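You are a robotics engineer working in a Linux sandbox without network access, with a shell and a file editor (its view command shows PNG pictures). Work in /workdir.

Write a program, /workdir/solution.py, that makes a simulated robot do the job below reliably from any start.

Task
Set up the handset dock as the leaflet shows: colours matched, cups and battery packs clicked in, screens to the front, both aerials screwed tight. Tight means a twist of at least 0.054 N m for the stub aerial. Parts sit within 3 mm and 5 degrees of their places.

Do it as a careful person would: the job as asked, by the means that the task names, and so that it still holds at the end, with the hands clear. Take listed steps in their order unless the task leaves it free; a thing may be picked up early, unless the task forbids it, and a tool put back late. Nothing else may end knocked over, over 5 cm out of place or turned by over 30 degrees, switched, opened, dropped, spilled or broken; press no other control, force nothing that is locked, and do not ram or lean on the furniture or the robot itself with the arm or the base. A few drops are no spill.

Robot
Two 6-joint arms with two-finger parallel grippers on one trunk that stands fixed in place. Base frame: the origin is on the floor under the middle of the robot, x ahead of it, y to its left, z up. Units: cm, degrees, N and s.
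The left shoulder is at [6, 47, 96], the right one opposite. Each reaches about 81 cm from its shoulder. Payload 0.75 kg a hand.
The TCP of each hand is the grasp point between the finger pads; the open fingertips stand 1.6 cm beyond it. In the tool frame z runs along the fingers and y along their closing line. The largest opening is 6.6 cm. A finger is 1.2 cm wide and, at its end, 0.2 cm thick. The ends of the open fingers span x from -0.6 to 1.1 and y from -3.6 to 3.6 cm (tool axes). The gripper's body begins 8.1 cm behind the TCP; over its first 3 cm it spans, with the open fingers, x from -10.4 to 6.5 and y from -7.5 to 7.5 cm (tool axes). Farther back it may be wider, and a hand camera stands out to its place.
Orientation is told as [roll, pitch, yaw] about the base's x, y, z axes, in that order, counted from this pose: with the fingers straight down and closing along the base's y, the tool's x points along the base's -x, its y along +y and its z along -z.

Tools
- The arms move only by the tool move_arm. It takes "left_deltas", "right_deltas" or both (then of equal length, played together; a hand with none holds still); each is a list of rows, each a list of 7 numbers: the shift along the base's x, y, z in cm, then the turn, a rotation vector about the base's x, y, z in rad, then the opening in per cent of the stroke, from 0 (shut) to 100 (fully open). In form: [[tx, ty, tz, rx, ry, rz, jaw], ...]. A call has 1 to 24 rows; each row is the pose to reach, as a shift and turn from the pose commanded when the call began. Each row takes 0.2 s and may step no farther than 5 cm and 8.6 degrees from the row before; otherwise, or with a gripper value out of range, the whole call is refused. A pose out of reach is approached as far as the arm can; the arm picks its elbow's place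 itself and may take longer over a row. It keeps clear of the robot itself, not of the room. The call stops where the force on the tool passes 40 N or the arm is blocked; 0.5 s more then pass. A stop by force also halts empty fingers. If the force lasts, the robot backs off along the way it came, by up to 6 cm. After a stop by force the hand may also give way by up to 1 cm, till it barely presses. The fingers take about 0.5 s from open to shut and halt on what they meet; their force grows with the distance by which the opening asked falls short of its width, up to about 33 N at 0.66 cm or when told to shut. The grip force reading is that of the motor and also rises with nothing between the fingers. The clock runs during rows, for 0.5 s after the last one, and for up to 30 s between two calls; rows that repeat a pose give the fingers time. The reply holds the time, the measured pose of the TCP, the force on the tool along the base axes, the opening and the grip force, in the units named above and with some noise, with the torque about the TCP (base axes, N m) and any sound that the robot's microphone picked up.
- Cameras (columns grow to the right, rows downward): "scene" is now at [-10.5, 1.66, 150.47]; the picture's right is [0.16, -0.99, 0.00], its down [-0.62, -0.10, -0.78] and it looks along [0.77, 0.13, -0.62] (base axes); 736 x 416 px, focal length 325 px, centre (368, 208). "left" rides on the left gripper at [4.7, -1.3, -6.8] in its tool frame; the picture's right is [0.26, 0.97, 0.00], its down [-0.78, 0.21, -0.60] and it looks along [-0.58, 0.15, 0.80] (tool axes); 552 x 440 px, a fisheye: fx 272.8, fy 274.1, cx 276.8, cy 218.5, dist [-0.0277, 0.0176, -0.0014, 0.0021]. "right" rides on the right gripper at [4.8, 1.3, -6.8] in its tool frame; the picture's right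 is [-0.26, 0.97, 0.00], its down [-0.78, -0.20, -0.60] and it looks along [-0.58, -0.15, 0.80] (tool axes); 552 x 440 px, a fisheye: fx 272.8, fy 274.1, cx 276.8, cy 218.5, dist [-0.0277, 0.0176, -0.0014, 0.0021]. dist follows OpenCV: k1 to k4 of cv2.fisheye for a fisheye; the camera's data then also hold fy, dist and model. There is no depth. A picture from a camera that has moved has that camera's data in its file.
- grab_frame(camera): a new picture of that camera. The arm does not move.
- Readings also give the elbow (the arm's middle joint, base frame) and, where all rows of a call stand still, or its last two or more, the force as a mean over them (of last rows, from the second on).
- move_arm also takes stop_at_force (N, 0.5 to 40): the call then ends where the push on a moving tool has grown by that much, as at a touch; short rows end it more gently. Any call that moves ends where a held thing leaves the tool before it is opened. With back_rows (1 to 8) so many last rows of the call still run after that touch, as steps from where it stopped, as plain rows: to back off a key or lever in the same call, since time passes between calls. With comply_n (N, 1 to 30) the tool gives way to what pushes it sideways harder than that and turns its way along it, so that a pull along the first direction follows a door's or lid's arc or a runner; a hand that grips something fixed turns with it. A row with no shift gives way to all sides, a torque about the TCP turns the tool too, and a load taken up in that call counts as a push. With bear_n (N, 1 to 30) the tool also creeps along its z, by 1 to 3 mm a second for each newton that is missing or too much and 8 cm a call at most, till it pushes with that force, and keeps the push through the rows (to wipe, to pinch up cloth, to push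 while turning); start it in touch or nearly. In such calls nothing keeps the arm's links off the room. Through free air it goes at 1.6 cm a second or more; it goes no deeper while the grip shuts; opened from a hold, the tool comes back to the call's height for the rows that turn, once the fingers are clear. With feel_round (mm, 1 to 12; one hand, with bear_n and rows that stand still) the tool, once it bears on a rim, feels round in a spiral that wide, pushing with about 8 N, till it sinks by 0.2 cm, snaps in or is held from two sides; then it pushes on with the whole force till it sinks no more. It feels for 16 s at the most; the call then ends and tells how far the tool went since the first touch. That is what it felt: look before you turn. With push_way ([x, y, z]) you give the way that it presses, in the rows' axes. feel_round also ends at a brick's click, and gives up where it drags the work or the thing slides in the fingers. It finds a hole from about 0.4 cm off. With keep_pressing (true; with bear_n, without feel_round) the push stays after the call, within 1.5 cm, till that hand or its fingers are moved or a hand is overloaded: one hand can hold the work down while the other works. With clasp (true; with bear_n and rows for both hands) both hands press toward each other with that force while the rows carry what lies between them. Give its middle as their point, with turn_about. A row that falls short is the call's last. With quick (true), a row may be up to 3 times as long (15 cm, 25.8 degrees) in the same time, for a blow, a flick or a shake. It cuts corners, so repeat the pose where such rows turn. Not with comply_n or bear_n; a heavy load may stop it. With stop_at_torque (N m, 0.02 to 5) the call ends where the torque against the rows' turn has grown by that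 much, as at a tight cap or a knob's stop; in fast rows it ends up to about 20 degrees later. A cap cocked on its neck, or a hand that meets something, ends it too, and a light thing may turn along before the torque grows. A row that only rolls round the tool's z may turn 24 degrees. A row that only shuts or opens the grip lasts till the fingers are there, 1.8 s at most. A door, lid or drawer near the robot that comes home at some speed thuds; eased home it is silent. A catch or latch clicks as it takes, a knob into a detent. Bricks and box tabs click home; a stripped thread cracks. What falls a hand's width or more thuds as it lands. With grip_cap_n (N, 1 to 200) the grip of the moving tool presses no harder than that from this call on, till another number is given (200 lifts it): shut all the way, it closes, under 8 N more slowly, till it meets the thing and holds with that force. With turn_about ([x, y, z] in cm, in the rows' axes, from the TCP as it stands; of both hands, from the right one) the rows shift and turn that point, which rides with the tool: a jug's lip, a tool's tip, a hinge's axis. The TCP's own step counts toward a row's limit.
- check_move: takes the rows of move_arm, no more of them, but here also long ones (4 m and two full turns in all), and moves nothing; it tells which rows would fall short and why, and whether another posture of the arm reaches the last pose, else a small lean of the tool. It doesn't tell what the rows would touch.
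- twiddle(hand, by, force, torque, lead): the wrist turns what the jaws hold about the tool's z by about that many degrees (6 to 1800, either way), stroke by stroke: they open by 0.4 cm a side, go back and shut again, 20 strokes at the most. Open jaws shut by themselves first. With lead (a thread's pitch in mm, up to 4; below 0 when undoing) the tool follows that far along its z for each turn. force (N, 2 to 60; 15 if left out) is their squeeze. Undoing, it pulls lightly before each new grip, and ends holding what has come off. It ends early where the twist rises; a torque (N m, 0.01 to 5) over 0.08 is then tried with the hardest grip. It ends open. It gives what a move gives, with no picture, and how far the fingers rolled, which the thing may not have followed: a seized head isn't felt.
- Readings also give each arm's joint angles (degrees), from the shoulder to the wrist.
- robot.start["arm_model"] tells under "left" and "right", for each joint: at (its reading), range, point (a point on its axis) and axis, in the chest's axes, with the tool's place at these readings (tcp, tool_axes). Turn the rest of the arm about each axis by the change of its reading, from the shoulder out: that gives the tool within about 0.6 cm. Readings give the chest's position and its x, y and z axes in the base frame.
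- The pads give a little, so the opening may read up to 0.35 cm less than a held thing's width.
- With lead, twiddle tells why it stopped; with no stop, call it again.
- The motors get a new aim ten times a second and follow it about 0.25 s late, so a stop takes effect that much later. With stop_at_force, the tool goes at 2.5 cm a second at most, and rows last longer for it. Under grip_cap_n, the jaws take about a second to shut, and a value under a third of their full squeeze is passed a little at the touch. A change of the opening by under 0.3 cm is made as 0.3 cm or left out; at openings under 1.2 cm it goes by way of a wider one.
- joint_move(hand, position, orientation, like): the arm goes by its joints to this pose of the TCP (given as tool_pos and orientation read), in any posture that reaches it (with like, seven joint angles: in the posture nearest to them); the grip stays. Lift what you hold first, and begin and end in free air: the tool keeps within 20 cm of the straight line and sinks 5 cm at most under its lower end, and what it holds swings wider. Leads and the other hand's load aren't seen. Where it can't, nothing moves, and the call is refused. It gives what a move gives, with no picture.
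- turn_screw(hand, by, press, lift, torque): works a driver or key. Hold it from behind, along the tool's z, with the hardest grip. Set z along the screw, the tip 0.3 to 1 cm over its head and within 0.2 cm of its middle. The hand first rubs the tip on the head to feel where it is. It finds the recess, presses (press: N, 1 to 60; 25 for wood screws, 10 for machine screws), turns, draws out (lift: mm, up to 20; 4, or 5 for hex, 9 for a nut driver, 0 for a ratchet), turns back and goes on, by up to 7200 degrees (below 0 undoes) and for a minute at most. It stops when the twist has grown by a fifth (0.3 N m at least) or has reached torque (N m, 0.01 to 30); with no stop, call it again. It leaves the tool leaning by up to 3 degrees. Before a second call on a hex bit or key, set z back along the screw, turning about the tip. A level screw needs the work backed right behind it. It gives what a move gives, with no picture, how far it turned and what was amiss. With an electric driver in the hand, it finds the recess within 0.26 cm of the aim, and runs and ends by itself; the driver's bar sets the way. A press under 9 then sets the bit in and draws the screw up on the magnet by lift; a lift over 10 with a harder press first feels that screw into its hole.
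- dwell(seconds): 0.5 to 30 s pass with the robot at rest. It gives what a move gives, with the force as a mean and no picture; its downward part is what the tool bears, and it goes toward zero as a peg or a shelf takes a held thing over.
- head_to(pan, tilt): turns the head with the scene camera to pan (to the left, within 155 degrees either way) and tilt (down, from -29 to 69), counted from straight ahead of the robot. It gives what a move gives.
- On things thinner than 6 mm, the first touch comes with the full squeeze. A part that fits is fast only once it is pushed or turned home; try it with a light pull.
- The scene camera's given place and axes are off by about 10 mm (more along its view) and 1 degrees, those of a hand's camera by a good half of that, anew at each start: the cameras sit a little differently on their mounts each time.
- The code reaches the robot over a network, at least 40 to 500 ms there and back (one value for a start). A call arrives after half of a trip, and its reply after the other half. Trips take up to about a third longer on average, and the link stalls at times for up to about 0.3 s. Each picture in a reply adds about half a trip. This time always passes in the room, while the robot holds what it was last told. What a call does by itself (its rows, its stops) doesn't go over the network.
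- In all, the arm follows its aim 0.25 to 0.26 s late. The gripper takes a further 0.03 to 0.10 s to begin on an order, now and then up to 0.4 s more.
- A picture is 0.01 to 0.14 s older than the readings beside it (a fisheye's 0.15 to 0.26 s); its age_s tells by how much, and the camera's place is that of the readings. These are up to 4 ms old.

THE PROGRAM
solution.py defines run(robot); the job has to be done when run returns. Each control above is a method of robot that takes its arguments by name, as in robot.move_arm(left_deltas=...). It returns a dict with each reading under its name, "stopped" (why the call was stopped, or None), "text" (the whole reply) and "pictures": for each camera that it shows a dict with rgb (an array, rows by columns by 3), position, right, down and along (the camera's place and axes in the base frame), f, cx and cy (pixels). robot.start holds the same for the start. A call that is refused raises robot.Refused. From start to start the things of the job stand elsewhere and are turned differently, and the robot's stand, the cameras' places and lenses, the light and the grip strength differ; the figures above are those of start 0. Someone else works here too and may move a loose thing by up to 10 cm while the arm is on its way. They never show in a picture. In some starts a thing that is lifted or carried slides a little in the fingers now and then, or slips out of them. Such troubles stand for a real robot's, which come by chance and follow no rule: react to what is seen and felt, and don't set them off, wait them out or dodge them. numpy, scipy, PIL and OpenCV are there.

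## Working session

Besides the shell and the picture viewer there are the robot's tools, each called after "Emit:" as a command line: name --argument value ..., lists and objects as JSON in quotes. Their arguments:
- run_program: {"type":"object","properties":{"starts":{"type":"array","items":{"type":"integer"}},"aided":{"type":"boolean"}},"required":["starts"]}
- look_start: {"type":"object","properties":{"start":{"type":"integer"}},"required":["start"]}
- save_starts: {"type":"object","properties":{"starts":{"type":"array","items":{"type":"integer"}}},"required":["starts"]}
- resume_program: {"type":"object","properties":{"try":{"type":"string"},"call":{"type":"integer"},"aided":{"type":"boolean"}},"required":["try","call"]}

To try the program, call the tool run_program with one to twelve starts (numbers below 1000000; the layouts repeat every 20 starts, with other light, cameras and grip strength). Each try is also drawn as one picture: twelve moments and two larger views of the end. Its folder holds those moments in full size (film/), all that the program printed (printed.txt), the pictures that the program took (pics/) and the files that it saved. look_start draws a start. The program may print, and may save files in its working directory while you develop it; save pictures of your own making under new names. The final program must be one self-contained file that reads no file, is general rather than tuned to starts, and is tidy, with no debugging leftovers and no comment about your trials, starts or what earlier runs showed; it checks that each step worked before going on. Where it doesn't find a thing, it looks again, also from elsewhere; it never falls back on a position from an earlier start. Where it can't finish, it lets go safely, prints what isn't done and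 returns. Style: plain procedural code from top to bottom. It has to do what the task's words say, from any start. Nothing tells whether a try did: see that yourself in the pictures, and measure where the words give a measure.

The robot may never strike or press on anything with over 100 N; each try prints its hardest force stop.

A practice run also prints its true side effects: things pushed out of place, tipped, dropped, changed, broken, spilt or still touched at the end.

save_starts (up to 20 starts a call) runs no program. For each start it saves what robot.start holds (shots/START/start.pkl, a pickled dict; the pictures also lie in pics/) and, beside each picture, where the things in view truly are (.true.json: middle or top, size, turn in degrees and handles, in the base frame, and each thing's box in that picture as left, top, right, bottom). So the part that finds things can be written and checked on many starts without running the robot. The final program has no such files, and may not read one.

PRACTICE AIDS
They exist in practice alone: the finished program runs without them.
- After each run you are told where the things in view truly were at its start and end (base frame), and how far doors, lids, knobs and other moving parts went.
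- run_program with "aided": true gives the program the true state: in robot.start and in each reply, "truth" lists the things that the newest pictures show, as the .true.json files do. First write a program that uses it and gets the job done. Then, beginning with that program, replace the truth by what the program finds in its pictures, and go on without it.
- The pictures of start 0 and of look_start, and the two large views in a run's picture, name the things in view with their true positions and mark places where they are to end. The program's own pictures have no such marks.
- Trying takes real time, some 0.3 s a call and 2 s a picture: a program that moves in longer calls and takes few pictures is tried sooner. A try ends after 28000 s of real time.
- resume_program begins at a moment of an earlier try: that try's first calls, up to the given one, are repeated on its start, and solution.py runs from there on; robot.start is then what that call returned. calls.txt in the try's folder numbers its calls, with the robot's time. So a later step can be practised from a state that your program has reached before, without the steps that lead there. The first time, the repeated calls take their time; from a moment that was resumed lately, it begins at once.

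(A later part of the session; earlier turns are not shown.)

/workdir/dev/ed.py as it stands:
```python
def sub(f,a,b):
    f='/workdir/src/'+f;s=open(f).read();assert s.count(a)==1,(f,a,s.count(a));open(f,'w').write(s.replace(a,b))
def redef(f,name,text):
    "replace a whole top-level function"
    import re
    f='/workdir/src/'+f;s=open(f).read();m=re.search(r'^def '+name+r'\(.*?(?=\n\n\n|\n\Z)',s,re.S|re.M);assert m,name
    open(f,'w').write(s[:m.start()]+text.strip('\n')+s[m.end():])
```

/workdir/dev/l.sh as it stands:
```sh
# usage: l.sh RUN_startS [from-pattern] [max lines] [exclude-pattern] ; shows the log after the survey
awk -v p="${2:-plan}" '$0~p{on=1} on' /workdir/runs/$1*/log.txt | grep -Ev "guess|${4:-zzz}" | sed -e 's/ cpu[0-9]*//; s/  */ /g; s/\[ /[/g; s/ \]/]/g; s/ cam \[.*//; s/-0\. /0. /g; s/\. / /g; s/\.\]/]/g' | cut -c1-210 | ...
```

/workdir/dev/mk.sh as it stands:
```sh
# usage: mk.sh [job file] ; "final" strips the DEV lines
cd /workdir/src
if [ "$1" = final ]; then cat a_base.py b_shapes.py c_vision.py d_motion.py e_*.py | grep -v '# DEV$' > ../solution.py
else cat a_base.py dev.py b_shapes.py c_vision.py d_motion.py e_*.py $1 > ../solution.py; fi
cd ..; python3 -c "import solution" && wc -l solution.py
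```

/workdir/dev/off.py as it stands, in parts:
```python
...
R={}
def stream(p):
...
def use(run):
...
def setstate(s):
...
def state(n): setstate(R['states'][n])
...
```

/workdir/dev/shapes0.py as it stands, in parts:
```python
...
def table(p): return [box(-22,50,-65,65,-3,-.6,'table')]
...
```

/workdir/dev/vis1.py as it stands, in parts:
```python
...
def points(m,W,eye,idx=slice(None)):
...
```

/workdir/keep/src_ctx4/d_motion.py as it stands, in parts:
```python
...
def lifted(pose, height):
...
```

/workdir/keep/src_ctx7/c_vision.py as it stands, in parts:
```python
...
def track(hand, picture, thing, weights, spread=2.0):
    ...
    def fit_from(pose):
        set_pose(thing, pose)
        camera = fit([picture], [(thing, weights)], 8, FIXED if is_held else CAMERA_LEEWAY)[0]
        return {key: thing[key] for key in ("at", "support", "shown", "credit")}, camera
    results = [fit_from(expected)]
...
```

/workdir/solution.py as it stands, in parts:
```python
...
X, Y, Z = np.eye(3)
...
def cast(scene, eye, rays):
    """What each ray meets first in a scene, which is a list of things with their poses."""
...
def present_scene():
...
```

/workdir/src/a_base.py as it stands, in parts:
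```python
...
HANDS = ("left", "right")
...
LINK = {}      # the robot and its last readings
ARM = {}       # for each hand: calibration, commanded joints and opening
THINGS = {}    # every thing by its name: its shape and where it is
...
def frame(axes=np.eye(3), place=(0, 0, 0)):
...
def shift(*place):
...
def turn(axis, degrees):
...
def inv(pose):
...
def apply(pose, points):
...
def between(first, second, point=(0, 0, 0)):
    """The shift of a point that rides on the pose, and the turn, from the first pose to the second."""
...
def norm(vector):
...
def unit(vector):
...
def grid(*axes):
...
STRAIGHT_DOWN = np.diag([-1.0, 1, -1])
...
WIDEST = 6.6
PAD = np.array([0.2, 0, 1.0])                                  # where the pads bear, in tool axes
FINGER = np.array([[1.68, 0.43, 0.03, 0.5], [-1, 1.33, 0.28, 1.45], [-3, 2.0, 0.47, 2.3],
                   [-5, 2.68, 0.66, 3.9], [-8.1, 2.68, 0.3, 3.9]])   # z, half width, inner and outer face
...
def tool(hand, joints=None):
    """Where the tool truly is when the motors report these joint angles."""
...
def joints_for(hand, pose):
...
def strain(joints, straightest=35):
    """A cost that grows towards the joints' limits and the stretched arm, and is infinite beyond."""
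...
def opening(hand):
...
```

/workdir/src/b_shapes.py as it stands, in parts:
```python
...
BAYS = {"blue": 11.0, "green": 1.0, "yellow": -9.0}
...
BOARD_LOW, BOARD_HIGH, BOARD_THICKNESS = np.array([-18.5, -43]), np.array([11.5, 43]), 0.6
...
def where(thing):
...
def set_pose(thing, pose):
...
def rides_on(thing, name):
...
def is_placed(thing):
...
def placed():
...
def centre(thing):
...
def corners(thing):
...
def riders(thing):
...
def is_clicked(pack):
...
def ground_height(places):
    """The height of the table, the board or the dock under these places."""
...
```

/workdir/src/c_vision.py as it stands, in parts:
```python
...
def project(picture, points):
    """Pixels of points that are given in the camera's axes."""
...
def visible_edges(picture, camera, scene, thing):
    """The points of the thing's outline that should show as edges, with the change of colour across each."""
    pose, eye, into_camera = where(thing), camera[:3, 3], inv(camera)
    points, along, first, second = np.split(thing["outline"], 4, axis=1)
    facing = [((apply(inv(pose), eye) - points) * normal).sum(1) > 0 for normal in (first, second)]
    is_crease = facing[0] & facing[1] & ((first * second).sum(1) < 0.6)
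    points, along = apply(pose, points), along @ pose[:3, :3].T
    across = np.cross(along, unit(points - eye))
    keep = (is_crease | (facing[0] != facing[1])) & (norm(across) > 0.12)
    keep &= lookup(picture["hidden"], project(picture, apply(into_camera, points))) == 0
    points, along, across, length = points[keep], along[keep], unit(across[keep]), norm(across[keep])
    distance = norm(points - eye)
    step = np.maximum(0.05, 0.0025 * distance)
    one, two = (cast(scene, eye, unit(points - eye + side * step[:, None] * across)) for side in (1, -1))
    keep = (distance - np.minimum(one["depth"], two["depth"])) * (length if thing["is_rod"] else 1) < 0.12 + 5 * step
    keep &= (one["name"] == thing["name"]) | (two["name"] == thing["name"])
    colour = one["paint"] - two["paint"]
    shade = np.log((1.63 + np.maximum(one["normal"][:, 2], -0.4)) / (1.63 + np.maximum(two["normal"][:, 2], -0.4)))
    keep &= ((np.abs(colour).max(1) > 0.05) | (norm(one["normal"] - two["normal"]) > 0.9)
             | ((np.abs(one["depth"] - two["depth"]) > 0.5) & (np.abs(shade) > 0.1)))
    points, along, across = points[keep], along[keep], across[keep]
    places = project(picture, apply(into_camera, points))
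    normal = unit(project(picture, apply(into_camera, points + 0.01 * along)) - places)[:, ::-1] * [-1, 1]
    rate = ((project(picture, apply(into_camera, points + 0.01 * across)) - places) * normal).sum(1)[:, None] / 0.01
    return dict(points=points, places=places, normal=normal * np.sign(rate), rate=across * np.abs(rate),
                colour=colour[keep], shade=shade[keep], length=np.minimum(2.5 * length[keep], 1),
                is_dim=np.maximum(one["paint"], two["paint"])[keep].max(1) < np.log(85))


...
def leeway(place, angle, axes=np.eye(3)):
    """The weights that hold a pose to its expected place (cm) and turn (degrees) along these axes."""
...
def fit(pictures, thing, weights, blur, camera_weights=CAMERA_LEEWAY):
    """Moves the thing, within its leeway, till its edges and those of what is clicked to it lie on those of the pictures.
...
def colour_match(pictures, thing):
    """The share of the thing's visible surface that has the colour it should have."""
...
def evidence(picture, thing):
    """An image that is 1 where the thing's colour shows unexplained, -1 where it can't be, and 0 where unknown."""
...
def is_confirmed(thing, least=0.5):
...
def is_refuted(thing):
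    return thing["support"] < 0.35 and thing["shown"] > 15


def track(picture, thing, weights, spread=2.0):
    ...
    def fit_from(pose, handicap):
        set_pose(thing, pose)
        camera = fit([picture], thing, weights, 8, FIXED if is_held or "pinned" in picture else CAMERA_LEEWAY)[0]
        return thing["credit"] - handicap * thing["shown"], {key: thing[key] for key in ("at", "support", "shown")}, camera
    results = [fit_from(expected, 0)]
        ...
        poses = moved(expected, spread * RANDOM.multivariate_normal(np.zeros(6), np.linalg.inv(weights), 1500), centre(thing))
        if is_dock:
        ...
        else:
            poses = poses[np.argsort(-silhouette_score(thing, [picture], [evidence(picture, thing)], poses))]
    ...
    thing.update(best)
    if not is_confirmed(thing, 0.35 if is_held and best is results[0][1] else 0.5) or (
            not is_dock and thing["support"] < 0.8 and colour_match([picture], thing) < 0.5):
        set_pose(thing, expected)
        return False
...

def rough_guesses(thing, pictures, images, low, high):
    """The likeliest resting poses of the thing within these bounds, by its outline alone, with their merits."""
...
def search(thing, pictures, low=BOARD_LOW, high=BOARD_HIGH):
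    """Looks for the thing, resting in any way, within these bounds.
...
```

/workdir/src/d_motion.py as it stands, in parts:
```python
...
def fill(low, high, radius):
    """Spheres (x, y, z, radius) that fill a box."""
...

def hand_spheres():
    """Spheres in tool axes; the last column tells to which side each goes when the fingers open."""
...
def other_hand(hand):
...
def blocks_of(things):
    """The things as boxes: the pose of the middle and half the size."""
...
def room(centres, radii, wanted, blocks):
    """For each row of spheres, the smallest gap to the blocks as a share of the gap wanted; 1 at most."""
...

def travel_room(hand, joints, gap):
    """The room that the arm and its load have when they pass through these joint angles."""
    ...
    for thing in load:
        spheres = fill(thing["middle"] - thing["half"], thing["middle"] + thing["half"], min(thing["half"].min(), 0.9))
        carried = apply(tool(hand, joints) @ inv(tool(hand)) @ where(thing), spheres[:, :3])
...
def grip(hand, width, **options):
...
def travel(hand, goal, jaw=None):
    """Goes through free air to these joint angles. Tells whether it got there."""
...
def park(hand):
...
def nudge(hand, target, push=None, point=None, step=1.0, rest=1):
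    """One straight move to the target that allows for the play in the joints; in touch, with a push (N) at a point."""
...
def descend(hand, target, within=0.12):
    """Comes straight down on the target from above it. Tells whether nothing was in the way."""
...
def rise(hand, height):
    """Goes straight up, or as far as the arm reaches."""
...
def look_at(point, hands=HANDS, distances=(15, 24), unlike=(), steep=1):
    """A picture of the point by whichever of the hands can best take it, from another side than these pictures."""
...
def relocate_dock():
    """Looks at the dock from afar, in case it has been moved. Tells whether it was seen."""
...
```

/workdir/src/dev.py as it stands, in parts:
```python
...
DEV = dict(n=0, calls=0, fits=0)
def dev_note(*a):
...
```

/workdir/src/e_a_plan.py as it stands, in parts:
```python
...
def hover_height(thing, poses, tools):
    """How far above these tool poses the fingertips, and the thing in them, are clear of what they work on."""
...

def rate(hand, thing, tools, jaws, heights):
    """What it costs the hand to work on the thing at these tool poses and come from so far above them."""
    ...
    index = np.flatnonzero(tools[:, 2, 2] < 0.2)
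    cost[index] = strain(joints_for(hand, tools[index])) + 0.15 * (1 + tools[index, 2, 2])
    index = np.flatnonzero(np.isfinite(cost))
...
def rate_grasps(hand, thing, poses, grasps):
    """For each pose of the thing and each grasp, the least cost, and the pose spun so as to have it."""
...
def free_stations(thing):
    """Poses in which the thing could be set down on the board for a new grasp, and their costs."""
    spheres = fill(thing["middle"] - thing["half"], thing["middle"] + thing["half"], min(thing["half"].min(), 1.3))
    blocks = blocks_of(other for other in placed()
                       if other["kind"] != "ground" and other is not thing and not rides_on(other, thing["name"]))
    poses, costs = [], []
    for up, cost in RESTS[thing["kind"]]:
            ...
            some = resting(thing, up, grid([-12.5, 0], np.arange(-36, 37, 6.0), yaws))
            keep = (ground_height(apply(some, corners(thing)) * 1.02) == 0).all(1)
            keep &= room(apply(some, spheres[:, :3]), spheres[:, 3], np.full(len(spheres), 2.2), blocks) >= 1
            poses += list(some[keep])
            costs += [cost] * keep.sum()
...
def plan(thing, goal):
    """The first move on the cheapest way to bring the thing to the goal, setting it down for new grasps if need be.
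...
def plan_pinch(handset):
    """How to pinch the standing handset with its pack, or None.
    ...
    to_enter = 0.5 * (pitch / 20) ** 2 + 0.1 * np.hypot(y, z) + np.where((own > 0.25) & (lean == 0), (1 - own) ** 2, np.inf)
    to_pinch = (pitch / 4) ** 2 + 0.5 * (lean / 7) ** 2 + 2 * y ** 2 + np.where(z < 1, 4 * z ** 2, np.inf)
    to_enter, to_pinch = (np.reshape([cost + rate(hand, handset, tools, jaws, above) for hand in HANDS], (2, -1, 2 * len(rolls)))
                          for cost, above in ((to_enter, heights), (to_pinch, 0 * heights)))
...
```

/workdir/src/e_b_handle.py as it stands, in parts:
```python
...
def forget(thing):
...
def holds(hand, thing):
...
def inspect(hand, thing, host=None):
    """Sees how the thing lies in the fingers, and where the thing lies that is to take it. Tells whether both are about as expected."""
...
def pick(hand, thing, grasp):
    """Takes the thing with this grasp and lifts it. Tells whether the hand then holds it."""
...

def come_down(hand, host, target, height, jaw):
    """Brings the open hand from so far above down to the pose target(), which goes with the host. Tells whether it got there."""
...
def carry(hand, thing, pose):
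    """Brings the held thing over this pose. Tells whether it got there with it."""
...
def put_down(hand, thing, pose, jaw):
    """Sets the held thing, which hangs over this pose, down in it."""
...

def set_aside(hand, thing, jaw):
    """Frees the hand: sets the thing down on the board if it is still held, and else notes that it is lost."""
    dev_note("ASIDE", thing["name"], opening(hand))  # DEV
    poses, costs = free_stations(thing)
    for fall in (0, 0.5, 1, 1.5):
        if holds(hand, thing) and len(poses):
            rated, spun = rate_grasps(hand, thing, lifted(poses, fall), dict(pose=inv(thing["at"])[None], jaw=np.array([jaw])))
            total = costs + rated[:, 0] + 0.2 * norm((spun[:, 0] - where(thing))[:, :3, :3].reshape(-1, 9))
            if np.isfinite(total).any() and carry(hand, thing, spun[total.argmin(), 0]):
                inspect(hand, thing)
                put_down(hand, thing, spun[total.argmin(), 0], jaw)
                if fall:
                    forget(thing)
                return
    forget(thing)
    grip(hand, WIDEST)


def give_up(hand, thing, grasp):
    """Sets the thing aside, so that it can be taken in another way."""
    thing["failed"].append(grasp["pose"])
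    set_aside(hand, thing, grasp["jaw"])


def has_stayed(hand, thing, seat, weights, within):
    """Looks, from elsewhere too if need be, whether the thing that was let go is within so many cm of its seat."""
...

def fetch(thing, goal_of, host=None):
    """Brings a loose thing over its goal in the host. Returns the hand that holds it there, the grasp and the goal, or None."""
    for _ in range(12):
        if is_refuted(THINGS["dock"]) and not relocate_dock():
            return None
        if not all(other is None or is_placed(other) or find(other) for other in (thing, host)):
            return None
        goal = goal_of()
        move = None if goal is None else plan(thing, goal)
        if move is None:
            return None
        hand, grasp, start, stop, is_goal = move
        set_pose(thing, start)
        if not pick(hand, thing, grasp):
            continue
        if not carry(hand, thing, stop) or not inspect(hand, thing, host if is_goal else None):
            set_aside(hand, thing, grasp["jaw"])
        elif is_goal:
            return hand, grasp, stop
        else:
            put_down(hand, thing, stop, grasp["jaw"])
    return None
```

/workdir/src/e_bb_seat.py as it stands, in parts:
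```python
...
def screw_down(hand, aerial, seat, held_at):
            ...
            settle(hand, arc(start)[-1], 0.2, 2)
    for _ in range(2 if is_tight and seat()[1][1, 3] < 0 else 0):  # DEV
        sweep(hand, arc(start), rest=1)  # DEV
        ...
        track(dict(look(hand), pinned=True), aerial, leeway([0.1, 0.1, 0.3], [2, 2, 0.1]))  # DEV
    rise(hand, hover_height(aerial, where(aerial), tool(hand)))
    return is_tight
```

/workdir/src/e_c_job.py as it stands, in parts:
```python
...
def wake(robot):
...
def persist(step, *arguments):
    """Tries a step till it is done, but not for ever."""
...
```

```bash
cd /workdir/dev && python3 - <<'E'
from ed import *
# vision
sub('c_vision.py','''is_dim=np.maximum(one["paint"], two["paint"])[keep].max(1) < np.log(85))''','''is_dim=(np.maximum(one["paint"], two["paint"])[keep].max(1) < np.log(85)) | is_foot)''')
sub('c_vision.py','''    places = project(picture, apply(into_camera, points))
    normal = unit(''','''    places, is_foot = project(picture, apply(into_camera, points)), (thing["name"] == "dock") & (points[:, 2] < 0.1)
    normal = unit(''')
sub('c_vision.py','''return thing["support"] < 0.35 and thing["shown"] > 15''','''return thing["support"] < 0.35 and thing["shown"] > 15 and thing["credit"] < 0''')
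sub('c_vision.py','''for key in ("at", "support", "shown")}''','''for key in ("at", "support", "shown", "credit")}''')
sub('c_vision.py','''    if not is_confirmed(thing, 0.35 if is_held and best is results[0][1] else 0.5) or (
            not is_dock and thing["support"] < 0.8 and colour_match([picture], thing) < 0.5):
''','''    is_as_taken = is_held and best is results[0][1]
    is_plain = is_dock or thing["support"] > (0.55 if is_as_taken else 0.8)
    if not is_confirmed(thing, 0.35 if is_as_taken else 0.5) or not (is_plain or colour_match([picture], thing) > 0.5):
''')
# helpers
sub('d_motion.py','''def hand_spheres():''','''def spheres_of(thing, largest):
    return fill(thing["middle"] - thing["half"], thing["middle"] + thing["half"], min(thing["half"].min(), largest))


def hand_spheres():''')
sub('d_motion.py','''spheres = fill(thing["middle"] - thing["half"], thing["middle"] + thing["half"], min(thing["half"].min(), 0.9))''','''spheres = spheres_of(thing, 0.9)''')
sub('d_motion.py','''def travel_room(''','''def thing_room(thing, poses, wanted):
    """The room that the thing has in these poses among the other things."""
    spheres = spheres_of(thing, 1.3)
    others = [other for other in placed() if other["kind"] != "ground" and other is not thing and not rides_on(other, thing["name"])]
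    return room(apply(poses, spheres[:, :3]), spheres[:, 3], np.full(len(spheres), wanted), blocks_of(others))


def travel_room(''')
sub('e_a_plan.py','''    spheres = fill(thing["middle"] - thing["half"], thing["middle"] + thing["half"], min(thing["half"].min(), 1.3))
    blocks = blocks_of(other for other in placed()
                       if other["kind"] != "ground" and other is not thing and not rides_on(other, thing["name"]))
''','')
sub('e_a_plan.py','''            keep = (ground_height(apply(some, corners(thing)) * 1.02) == 0).all(1)
            keep &= room(apply(some, spheres[:, :3]), spheres[:, 3], np.full(len(spheres), 2.2), blocks) >= 1
''','''            keep = (ground_height(apply(some, corners(thing)) * 1.02) == 0).all(1) & (thing_room(thing, some, 2.2) >= 1)
''')
# pinch
sub('e_a_plan.py','def rate(hand, thing, tools, jaws, heights):','def rate(hand, thing, tools, jaws, heights, straightest=35):')
sub('e_a_plan.py','cost[index] = strain(joints_for(hand, tools[index])) +','cost[index] = strain(joints_for(hand, tools[index]), straightest) +')
sub('e_a_plan.py','np.where(z < 1, 4 * z ** 2, np.inf)','np.where((z < 1) & (np.abs(pitch) <= 5), 4 * z ** 2, np.inf)')
sub('e_a_plan.py','cost + rate(hand, handset, tools, jaws, above) for','cost + rate(hand, handset, tools, jaws, above, 31) for')
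# find
redef('e_b_handle.py','find','''
def look_for(thing, near):
    """Looks about a place from one side after another till it is clear how the thing lies. Returns the pictures if it was found."""
    pictures, margin = [], 0
    for _ in range(4):
        if margin < 0.25:
            pictures += look_at(np.r_[near, 2], HANDS, (22, 32), pictures)
            margin = search(thing, pictures, near - 14, near + 14) if len(pictures) > 1 else 0
            near = centre(thing)[:2] if margin else near
    dev_note("FOUND", thing["name"], near, margin, margin and centre(thing), margin and where(thing)[2, :3])  # DEV
    return pictures if margin else []


def sightings(thing):
    """Looks over the whole table. Returns the likeliest places at which the thing's colour shows, those on the board first."""
    pictures, places = [], []
    for x, y in grid([-12, 8], [-36, -18, 0, 18, 36]):
        pictures += look_at(np.array([x, y, 2.0]), HANDS, (26, 36), pictures[-1:])
    images = [evidence(picture, thing) for picture in pictures]
    for low, high in ((BOARD_LOW, BOARD_HIGH), ((-23, -55), (30, 55))):
        for pose, merit in rough_guesses(thing, pictures, images, low, high)[:3]:
            place = apply(pose, thing["middle"])[:2]
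            if merit > 0.03 and all(norm(place - other) > 8 for other in places):
                places.append(place)
    return places


def find(thing):
    """Looks for a thing where it was last seen and then all over the table, and sees whether a loose pack still lies in it."""
    forget(thing)
    last_places = [] if thing["last_seen"] is None else [apply(thing["last_seen"], thing["middle"])[:2]]
    for attempt in range(3):
        for place in sightings(thing) if attempt else last_places:
            pictures = look_for(thing, place)
            for pack in [pack for pack in riders(thing) if pictures and not is_clicked(pack)]:
                before = pack["at"]
                fit(pictures, pack, leeway(0.2, 2), 4)
                pack["at"] = before
                if centre(pack)[2] < ground_height(centre(pack)) or (pack["shown"] > 40 and not is_confirmed(pack)):
                    forget(pack)
            if pictures:
                return True
    return False
''')
sub('e_b_handle.py','''def come_down(''','''def drag_clear(thing):
    """Draws a thing that lies too close to others for a grasp a little into the open, under the shut fingertips."""
    pose, top = where(thing), np.r_[centre(thing)[:2], apply(where(thing), corners(thing))[:, 2].max()]
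    if top[2] > ground_height(top) + 5 or thing_room(thing, pose[None], 5)[0] >= 1:
        return False
    steps = apply(turn(Z, np.arange(0, 360, 30)), 4 * X)
    space = sum(thing_room(thing, frame(place=share * steps) @ pose, 5) for share in (0.3, 1)) + (ground_height(top + 1.6 * steps) >= 0)
    step = shift(*steps[space.argmax()])
    lean, heading, spin = grid([0, 20], np.arange(0, 360, 45), np.arange(0, 360, 30)).T
    tools = shift(*top) @ turn(Z, heading) @ turn(Y, lean) @ turn(Z, spin) @ frame(STRAIGHT_DOWN) @ shift(-PAD[0], 0, -FINGER[0, 0])
    shut, heights = np.zeros(len(tools)), np.full(len(tools), 4.5)
    costs = np.array([sum(rate(hand, thing, some, shut, heights) for some in (tools, step @ tools)) for hand in HANDS])
    if not np.isfinite(costs.min()):
        return False
    side, k = np.unravel_index(costs.argmin(), costs.shape)
    hand, target = HANDS[side], tools[k]
    dev_note("DRAG", thing["name"], hand, top, step[:3, 3], costs.min(), lean[k])  # DEV
    park(other_hand(hand))
    if travel(hand, joints_for(hand, lifted(target, 4.5)), 0) and descend(hand, target, 0.25):
        for pose in (target, step @ target):
            nudge(hand, pose, -4 * Z, step=0.4)
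            dev_note("     dragged", between(pose, tool(hand)), LINK["reading"][hand + "_contact_force"])  # DEV
    rise(hand, 4.5)
    forget(thing)
    return True


def come_down(''')
redef('e_b_handle.py','set_aside','''
def set_aside(hand, thing, jaw):
    """Frees the hand: sets the thing down on the board if it is still held, and else notes that it is lost."""
    dev_note("ASIDE", thing["name"], opening(hand))  # DEV
    poses, costs = free_stations(thing)
    for fall in (0, 0.5, 1, 1.5):
        if holds(hand, thing) and len(poses):
            rated, spun = rate_grasps(hand, thing, lifted(poses, fall), dict(pose=inv(thing["at"])[None], jaw=np.array([jaw])))
            total = costs + rated[:, 0] + 0.2 * norm((spun[:, 0] - where(thing))[:, :3, :3].reshape(-1, 9))
            if np.isfinite(total).any() and carry(hand, thing, spun[total.argmin(), 0]):
                inspect(hand, thing)
                put_down(hand, thing, spun[total.argmin(), 0], jaw)
                if fall:
                    forget(thing)
                return
    forget(thing)
    grip(hand, WIDEST)
''')
redef('e_b_handle.py','give_up','''
def give_up(hand, thing, grasp):
    """Sets the thing aside, so that it can be taken in another way, and makes sure of the dock's place."""
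    thing["failed"].append(grasp["pose"])
    set_aside(hand, thing, grasp["jaw"])
    relocate_dock()
''')
redef('e_b_handle.py','fetch','''
def fetch(thing, goal_of, host=None):
    """Brings a loose thing over its goal in the host. Returns the hand that holds it there, the grasp and the goal, or None."""
    for _ in range(12):
        if not all(other is None or is_placed(other) or find(other) for other in (thing, host)) or goal_of() is None:
            return None
        move = plan(thing, goal_of())
        if move is None:
            if drag_clear(thing):
                continue
            return None
        hand, grasp, start, stop, is_goal = move
        set_pose(thing, start)
        if not pick(hand, thing, grasp):
            continue
        if not carry(hand, thing, stop) or not inspect(hand, thing, host if is_goal else None):
            give_up(hand, thing, grasp)
        elif is_goal:
            return hand, grasp, stop
        else:
            put_down(hand, thing, stop, grasp["jaw"])
    return None
''')
s=open('/workdir/src/e_bb_seat.py').read()
a=s.index('    for _ in range(2 if is_tight and');b=s.index('    rise(hand, hover_height(aerial, where(aerial)')
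open('/workdir/src/e_bb_seat.py','w').write(s[:a]+s[b:])
E
sh mk.sh; cat > pin3.py <<'E'
import sys,time
from off import *
for run,n in (("025_start47",523),("025_start40",558),("025_start49",540)):
    use(run)
    for k,left,s in stream(R['d']+'/steps.pkl'):
        if k==n: setstate(s)
    for h in HANDS: ARM[h]['base']=ARM[h]['stand']
    for c in BAYS:
        t=time.time();plan_pinch(THINGS[c+' handset'])
    print(open('log.txt').read(),time.time()-t)
E
python3 pin3.py | cut -c1-200; time python3 rep.py 025 dock 3 | tail -20
```

```text
2215 solution.py
[0 886s cpu1] pinch blue handset left 0.06 entry 0.0 0.0 0.0 pinch 0.0 0.0 0.0 0.0 roll -35.0 [48. 57. 57.]
[0 886s cpu2] pinch green handset left 7.99 entry -20.0 0.7 1.3 pinch 7.0 -5.0 0.7 0.6 roll -20.0 [32. 44. 34.]
[0 886s cpu3] pinch yellow handset right 0.09 entry 0.0 0.0 0.0 pinch 0.0 0.0 0.0 0.0 roll 45.0 [50. 56. 56.]
 0.6749167442321777
[0 874s cpu4] pinch blue handset left 0.05 entry 0.0 0.0 0.0 pinch 0.0 0.0 0.0 0.0 roll -32.5 [49. 58. 58.]
[0 874s cpu4] pinch green handset left 6.45 entry -20.0 0.7 1.3 pinch 7.0 -5.0 0.7 0.3 roll -17.5 [30. 43. 33.]
[0 874s cpu5] pinch yellow handset right 0.11 entry 0.0 0.0 0.0 pinch 0.0 0.0 0.0 0.0 roll 47.5 [49. 55. 55.]
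 0.7304911613464355
[0 827s cpu6] pinch blue handset left 0.05 entry 0.0 0.0 0.0 pinch 0.0 0.0 0.0 0.0 roll -32.5 [47. 56. 56.]
[0 827s cpu6] pinch green handset left 7.72 entry -20.0 0.7 1.3 pinch 7.0 -5.0 0.7 0.6 roll -20.0 [34. 46. 36.]
[0 827s cpu7] pinch yellow handset right 0.11 entry 0.0 0.0 0.0 pinch 0.0 0.0 0.0 0.0 roll 50.0 [51. 56. 56.]
 0.8454692363739014
start43 783 f256 dock None True 0.92/260 e0 0.59 e 0.41  0
start46 854 f454 dock None False 0.32/66 e0 0.08 e 0.08  0
start46 976 f529 dock None False 0.39/77 e0 0.07 e 0.07  0
start52 647 f306 dock None True 0.83/21 e0 0.10 e 0.39  0
fixture 258 ok 256 sup [0.32 0.64 0.74 0.92] err [0.06 0.15 0.32 0.41]
real	4m7.848s
user	4m21.981s
sys	0m9.043s
```

```bash
cd /workdir && rm -f src/x_2.py src/x_3.py src/x_cups.py src/x_shots.py src/x_step.py && cat > src/x_drag.py <<'E'


def run(robot):
    wake(robot)
    persist(survey)
    for name in ("pack 1", "pack 3", "yellow handset"):
        thing = THINGS[name]
        before = where(thing)
        ok = drag_clear(thing)
        find(thing)
        dev_note("RESULT", name, ok, is_placed(thing) and between(before, where(thing), thing["middle"]))
    for hand in HANDS:
        park(hand)
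E
sh dev/mk.sh x_drag.py
```

```text
2228 solution.py
```

Emit:
run_program --starts '[113,107]' --aided true

```text
start 113: the program ran to its end; ended at 281 s after 109 calls; force stops 0; side effects: none; picture: runs/026_start113/film.png
truly, at the start (base frame, cm): blue handset middle [49.0, 26.5, 76.9], turned -88.0 degrees; blue stylus middle [36.2, -39.9, 81.0], turned -90.0 degrees; green handset middle [49.0, 35.0, 76.9], turned -92.0 degrees; green stylus middle [36.2, -28.9, 81.0], turned -90.0 degrees; yellow handset middle [49.0, 18.0, 76.9], turned -89.0 degrees; yellow stylus middle [36.2, -34.4, 81.0], turned -90.0 degrees; blue cup middle [53.0, -39.0, 77.7], turned -86.0 degrees; battery pack middle [34.5, 21.0, 76.5], turned -93.0 degrees; green cup middle [53.0, -28.5, 77.7], turned -93.0 degrees; battery pack middle [34.5, 13.0, 76.5], turned -88.0 degrees; yellow cup middle [45.8, -34.3, 77.7], turned -112.0 degrees; battery pack middle [34.5, 5.0, 76.5], turned -86.0 degrees; stub aerial middle [43.5, -26.5, 80.2], turned -90.0 degrees; stub aerial middle [43.5, -42.5, 80.2], turned -90.0 degrees; charging dock middle [46.5, -4.0, 77.6], turned -90.0 degrees; dock board middle [43.0, -4.0, 76.4], turned -90.0 degrees
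truly, at the end (base frame, cm): blue handset middle [49.0, 26.5, 76.9], turned -88.0 degrees; blue stylus middle [36.2, -39.9, 81.0], turned -90.0 degrees; green handset middle [49.0, 35.0, 76.9], turned -92.0 degrees; green stylus middle [36.2, -28.9, 81.0], turned -90.0 degrees; yellow handset middle [49.9, 17.8, 76.9], turned -89.0 degrees; yellow stylus middle [36.2, -34.4, 81.0], turned -90.0 degrees; blue cup middle [53.0, -39.0, 77.7], turned -86.0 degrees; battery pack middle [34.5, 21.0, 76.5], turned -93.0 degrees; green cup middle [53.0, -28.5, 77.7], turned -93.0 degrees; battery pack middle [31.5, 11.1, 76.5], turned -89.0 degrees; yellow cup middle [45.8, -34.3, 77.7], turned -112.0 degrees; battery pack middle [32.9, 2.0, 76.5], turned -86.0 degrees; stub aerial middle [43.5, -26.5, 80.2], turned -90.0 degrees; stub aerial middle [43.5, -42.5, 80.2], turned -90.0 degrees; teal t-shirt middle [37.1, -63.6, 78.7], its own corners (two of the hem, then the upper outer ends) [[37.0, -71.6, 75.2], [35.9, -64.2, 75.1], [46.4, -58.7, 75.1], [28.8, -69.0, 75.1]], the middle of its top edge [38.4, -55.2, 75.5], 19% lying open; washcloth middle [58.0, -59.8, 77.2], its own corners [[56.9, -64.6, 75.3], [64.1, -55.8, 75.3], [54.6, -57.7, 78.9], [48.7, -66.8, 75.3]], 28% lying open
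truly, parts that move: left drawer of the table slides from 0 (shut) to 310 (open) mm: 0 at the start, 0 to 0 on the way, 0 at the end; right drawer of the table slides from 0 (shut) to 310 (open) mm: 0 at the start, 0 to 0 on the way, 0 at the end

start 107: the program ran to its end; ended at 263 s after 105 calls; force stops 0; side effects: none; picture: runs/026_start107/film.png
truly, at the start (base frame, cm): blue handset middle [59.0, 31.5, 76.9], turned -88.0 degrees; blue stylus middle [46.2, -34.9, 81.0], turned -90.0 degrees; green handset middle [60.9, 39.2, 76.9], turned -83.0 degrees; green stylus middle [46.2, -23.9, 81.0], turned -90.0 degrees; yellow handset middle [59.0, 23.0, 76.9], turned -89.0 degrees; yellow stylus middle [46.2, -29.4, 81.0], turned -90.0 degrees; blue cup middle [62.0, -32.2, 77.7], turned -72.0 degrees; battery pack middle [43.6, 24.2, 76.5], turned 89.0 degrees; green cup middle [63.0, -23.5, 77.7], turned -93.0 degrees; battery pack middle [44.5, 18.0, 76.5], turned -88.0 degrees; yellow cup middle [54.5, -29.5, 77.7], turned -88.0 degrees; battery pack middle [44.5, 10.0, 76.5], turned -86.0 degrees; stub aerial middle [53.5, -21.5, 80.2], turned -90.0 degrees; stub aerial middle [53.5, -37.5, 80.2], turned -90.0 degrees; dock board middle [53.0, 1.0, 76.4], turned -90.0 degrees; charging dock middle [56.5, 1.0, 77.6], turned -90.0 degrees
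truly, at the end (base frame, cm): blue handset middle [59.0, 31.5, 76.9], turned -88.0 degrees; blue stylus middle [46.2, -34.9, 81.0], turned -90.0 degrees; green handset middle [60.9, 39.2, 76.9], turned -83.0 degrees; green stylus middle [46.2, -23.9, 81.0], turned -90.0 degrees; yellow handset middle [61.3, 22.6, 76.9], turned -90.0 degrees; yellow stylus middle [46.2, -29.4, 81.0], turned -90.0 degrees; blue cup middle [62.0, -32.2, 77.7], turned -72.0 degrees; battery pack middle [43.8, 26.8, 76.5], turned 99.0 degrees; green cup middle [63.0, -23.5, 77.7], turned -93.0 degrees; battery pack middle [44.5, 18.0, 76.5], turned -88.0 degrees; yellow cup middle [54.5, -29.5, 77.7], turned -88.0 degrees; battery pack middle [41.5, 8.4, 76.5], turned -86.0 degrees; stub aerial middle [53.5, -21.5, 80.2], turned -90.0 degrees; stub aerial middle [53.5, -37.5, 80.2], turned -90.0 degrees; teal t-shirt middle [47.1, -58.6, 78.7], its own corners (two of the hem, then the upper outer ends) [[47.1, -66.6, 75.2], [46.0, -59.2, 75.1], [56.5, -53.7, 75.1], [38.9, -64.0, 75.1]], the middle of its top edge [48.4, -50.2, 75.5], 19% lying open
truly, parts that move: left drawer of the table slides from 0 (shut) to 310 (open) mm: 0 at the start, 0 to 0 on the way, 0 at the end; right drawer of the table slides from 0 (shut) to 310 (open) mm: 0 at the start, 0 to 0 on the way, 0 at the end; brown mailer left front ear turns from 90 (shut) to 0 (open) degrees: -0 at the start, -0 to -0 on the way, -0 at the end
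```

```bash
cd /workdir && grep -E "DRAG|dragged|RESULT|FOUND" runs/026*/log.txt | sed -e 's/ cpu[0-9]*//; s/  */ /g' | cut -c14-200
```

```text
t107/log.txt:[69 152s] DRAG pack 1 left [-12.83 23.22 1.81] [0. 4. 0.] -0.0 0
t107/log.txt:[73 188s] dragged [-0.1 0. -0.1 0. 0. -0. ] [-1.3, 0.3, 10.8]
t107/log.txt:[74 191s] dragged [-0.17 -0.11 -0.1 0. 0.01 0. ] [4.6, -4.8, -3.3]
t107/log.txt:[80 202s] FOUND pack 1 [-12.67 25.84] 0.65 [-12.67 25.84 0.91] [ 1. -0. 0.]
t107/log.txt:[80 202s] RESULT pack 1 True [ 0.16 2.62 0. -0. 0. 0.17]
t107/log.txt:[80 202s] DRAG pack 3 left [-11.98 9.01 1.82] [-3.46 -2. 0. ] -0.0 0
t107/log.txt:[84 211s] dragged [-0.07 0.01 -0.08 -0. 0. -0. ] [0.0, 0.9, 7.3]
t107/log.txt:[85 214s] dragged [ 0.27 0.42 -0.09 0.01 -0. 0. ] [7.0, -6.5, 0.0]
t107/log.txt:[92 231s] FOUND pack 3 [-15.08 7.42] 0.68 [-15.08 7.42 0.91] [ 1. -0. 0.]
t107/log.txt:[92 231s] RESULT pack 3 True [-3.1 -1.59 -0. 0. -0. -0. ]
t107/log.txt:[92 231s] DRAG yellow handset left [ 2.63 22.13 2.67] [4. 0. 0.] 0.02 20
t107/log.txt:[97 241s] dragged [-0.39 0.18 -0.77 0.01 0.01 -0. ] [-6.6, 3.7, 1.9]
t107/log.txt:[98 244s] dragged [-0.48 0.04 -0.74 0.01 0.02 -0.01] [-10.9, 4.7, 1.7]
t107/log.txt:[104 257s] FOUND yellow handset [ 4.87 21.62] 0.59 [ 4.87 21.62 1.33] [ 1. 0. -0.]
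t107/log.txt:[104 257s] RESULT yellow handset True [ 2.24 -0.51 0.01 -0. 0. -0. ]
t113/log.txt:[68 154s] DRAG pack 1 left [-12.11 16.94 1.81] [-3.46 -2. 0. ] -0.0 0
t113/log.txt:[72 188s] dragged [-0.13 0.12 -0.14 0. 0. -0. ] [-5.6, 6.4, 8.0]
t113/log.txt:[73 191s] dragged [ 0.23 0.23 -0.12 0.01 -0. -0.01] [5.0, -5.1, -0.6]
t113/log.txt:[79 206s] FOUND pack 1 [-15.07 15.12] 0.58 [-15.07 15.12 0.91] [ 1. -0. 0.]
t113/log.txt:[79 206s] RESULT pack 1 True [-2.96 -1.83 0. -0. 0. -0.01]
t113/log.txt:[79 206s] DRAG pack 3 left [-12.1 8.89 1.81] [-2. -3.46 0. ] -0.0 0
t113/log.txt:[84 215s] dragged [-0.09 0.02 -0.14 0.01 0. -0. ] [-2.0, 1.3, 8.1]
t113/log.txt:[85 218s] dragged [ 0.33 0.42 -0.17 0.01 -0. 0.01] [-4.0, 9.0, 5.8]
t113/log.txt:[93 236s] FOUND pack 3 [-13.6 6. ] 0.67 [-13.6 6. 0.9] [1. 0. 0.]
t113/log.txt:[93 236s] RESULT pack 3 True [-1.5 -2.9 0. -0. 0. 0.01]
t113/log.txt:[93 236s] DRAG yellow handset left [ 2.57 22.03 2.66] [4. 0. 0.] -0.0 0
t113/log.txt:[99 252s] dragged [-0.18 0.27 -0.62 0.01 0.01 -0. ] [0.5, 0.2, 2.1]
t113/log.txt:[100 255s] dragged [-0.41 0.26 -0.79 0.01 0.02 0.01] [-9.9, 5.9, 2.0]
t113/log.txt:[108 274s] FOUND yellow handset [ 3.32 21.9 ] 0.56 [ 3.32 21.9 1.33] [ 1. -0. -0.]
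t113/log.txt:[108 274s] RESULT yellow handset True [ 0.75 -0.13 0.02 0. 0. -0. ]
```

```bash
cd /workdir/dev && python3 - <<'E'
from ed import *
sub('e_b_handle.py','''    pose, top = where(thing), np.r_[centre(thing)[:2], apply(where(thing), corners(thing))[:, 2].max()]
    if top[2]''','''    pose, above = where(thing), centre(thing) + 20 * Z
    surface = above[2] - cast(present_scene(), above, -Z[None])["depth"][0]
    top = np.r_[above[:2], max(surface, apply(pose, corners(thing))[:, 2].max() - 1)]
    if top[2]''')
E
rm ../src/x_drag.py; sh mk.sh; cat > drag2.py <<'E'
from off import *
import solution as S
use('026_start113');state(R['ids'][-1])
S.park=lambda h:0;S.travel=lambda *a:False;S.rise=lambda *a:0
for n in ('yellow handset','yellow cup','pack 2','aerial 1'): print(drag_clear(THINGS[n]))
print(open('log.txt').read())
E
python3 drag2.py
```

```text
2217 solution.pyTraceback (most recent call last):
  File "/workdir/dev/drag2.py", line 5, in <module>
    for n in ('yellow handset','yellow cup','pack 2','aerial 1'): print(drag_clear(THINGS[n]))
                                                                        ~~~~~~~~~~^^^^^^^^^^^
  File "/workdir/solution.py", line 1636, in drag_clear
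    pose, above = where(thing), centre(thing) + 20 * Z
                  ~~~~~^^^^^^^
  File "/workdir/solution.py", line 421, in where
    return anchor(thing["on"]) @ thing["at"]
           ~~~~~~~~~~~~~~~~~~~~^~~~~~~~~~~~~
ValueError: matmul: Input operand 1 does not have enough dimensions (has 0, gufunc core with signature (n?,k),(k,m?)->(n?,m?) requires 1)
```

```bash
cd /workdir/dev && sed -i "s/state(R\['ids'\]\[-1\])/state(R['ids'][-1]);t=THINGS['yellow handset'];t['at']=t['last_seen']/" drag2.py && python3 drag2.py
```

```text
True
True
False
False
[0 274s cpu1] DRAG yellow handset left [ 2.57 22.03  1.7 ] [4. 0. 0.] -0.0 0
[0 274s cpu1] FORGET yellow handset
[0 274s cpu1] DRAG yellow cup right [ -0.53 -30.33   3.19] [-3.46 -2.    0.  ] -0.0 0
[0 274s cpu1] FORGET yellow cup
```

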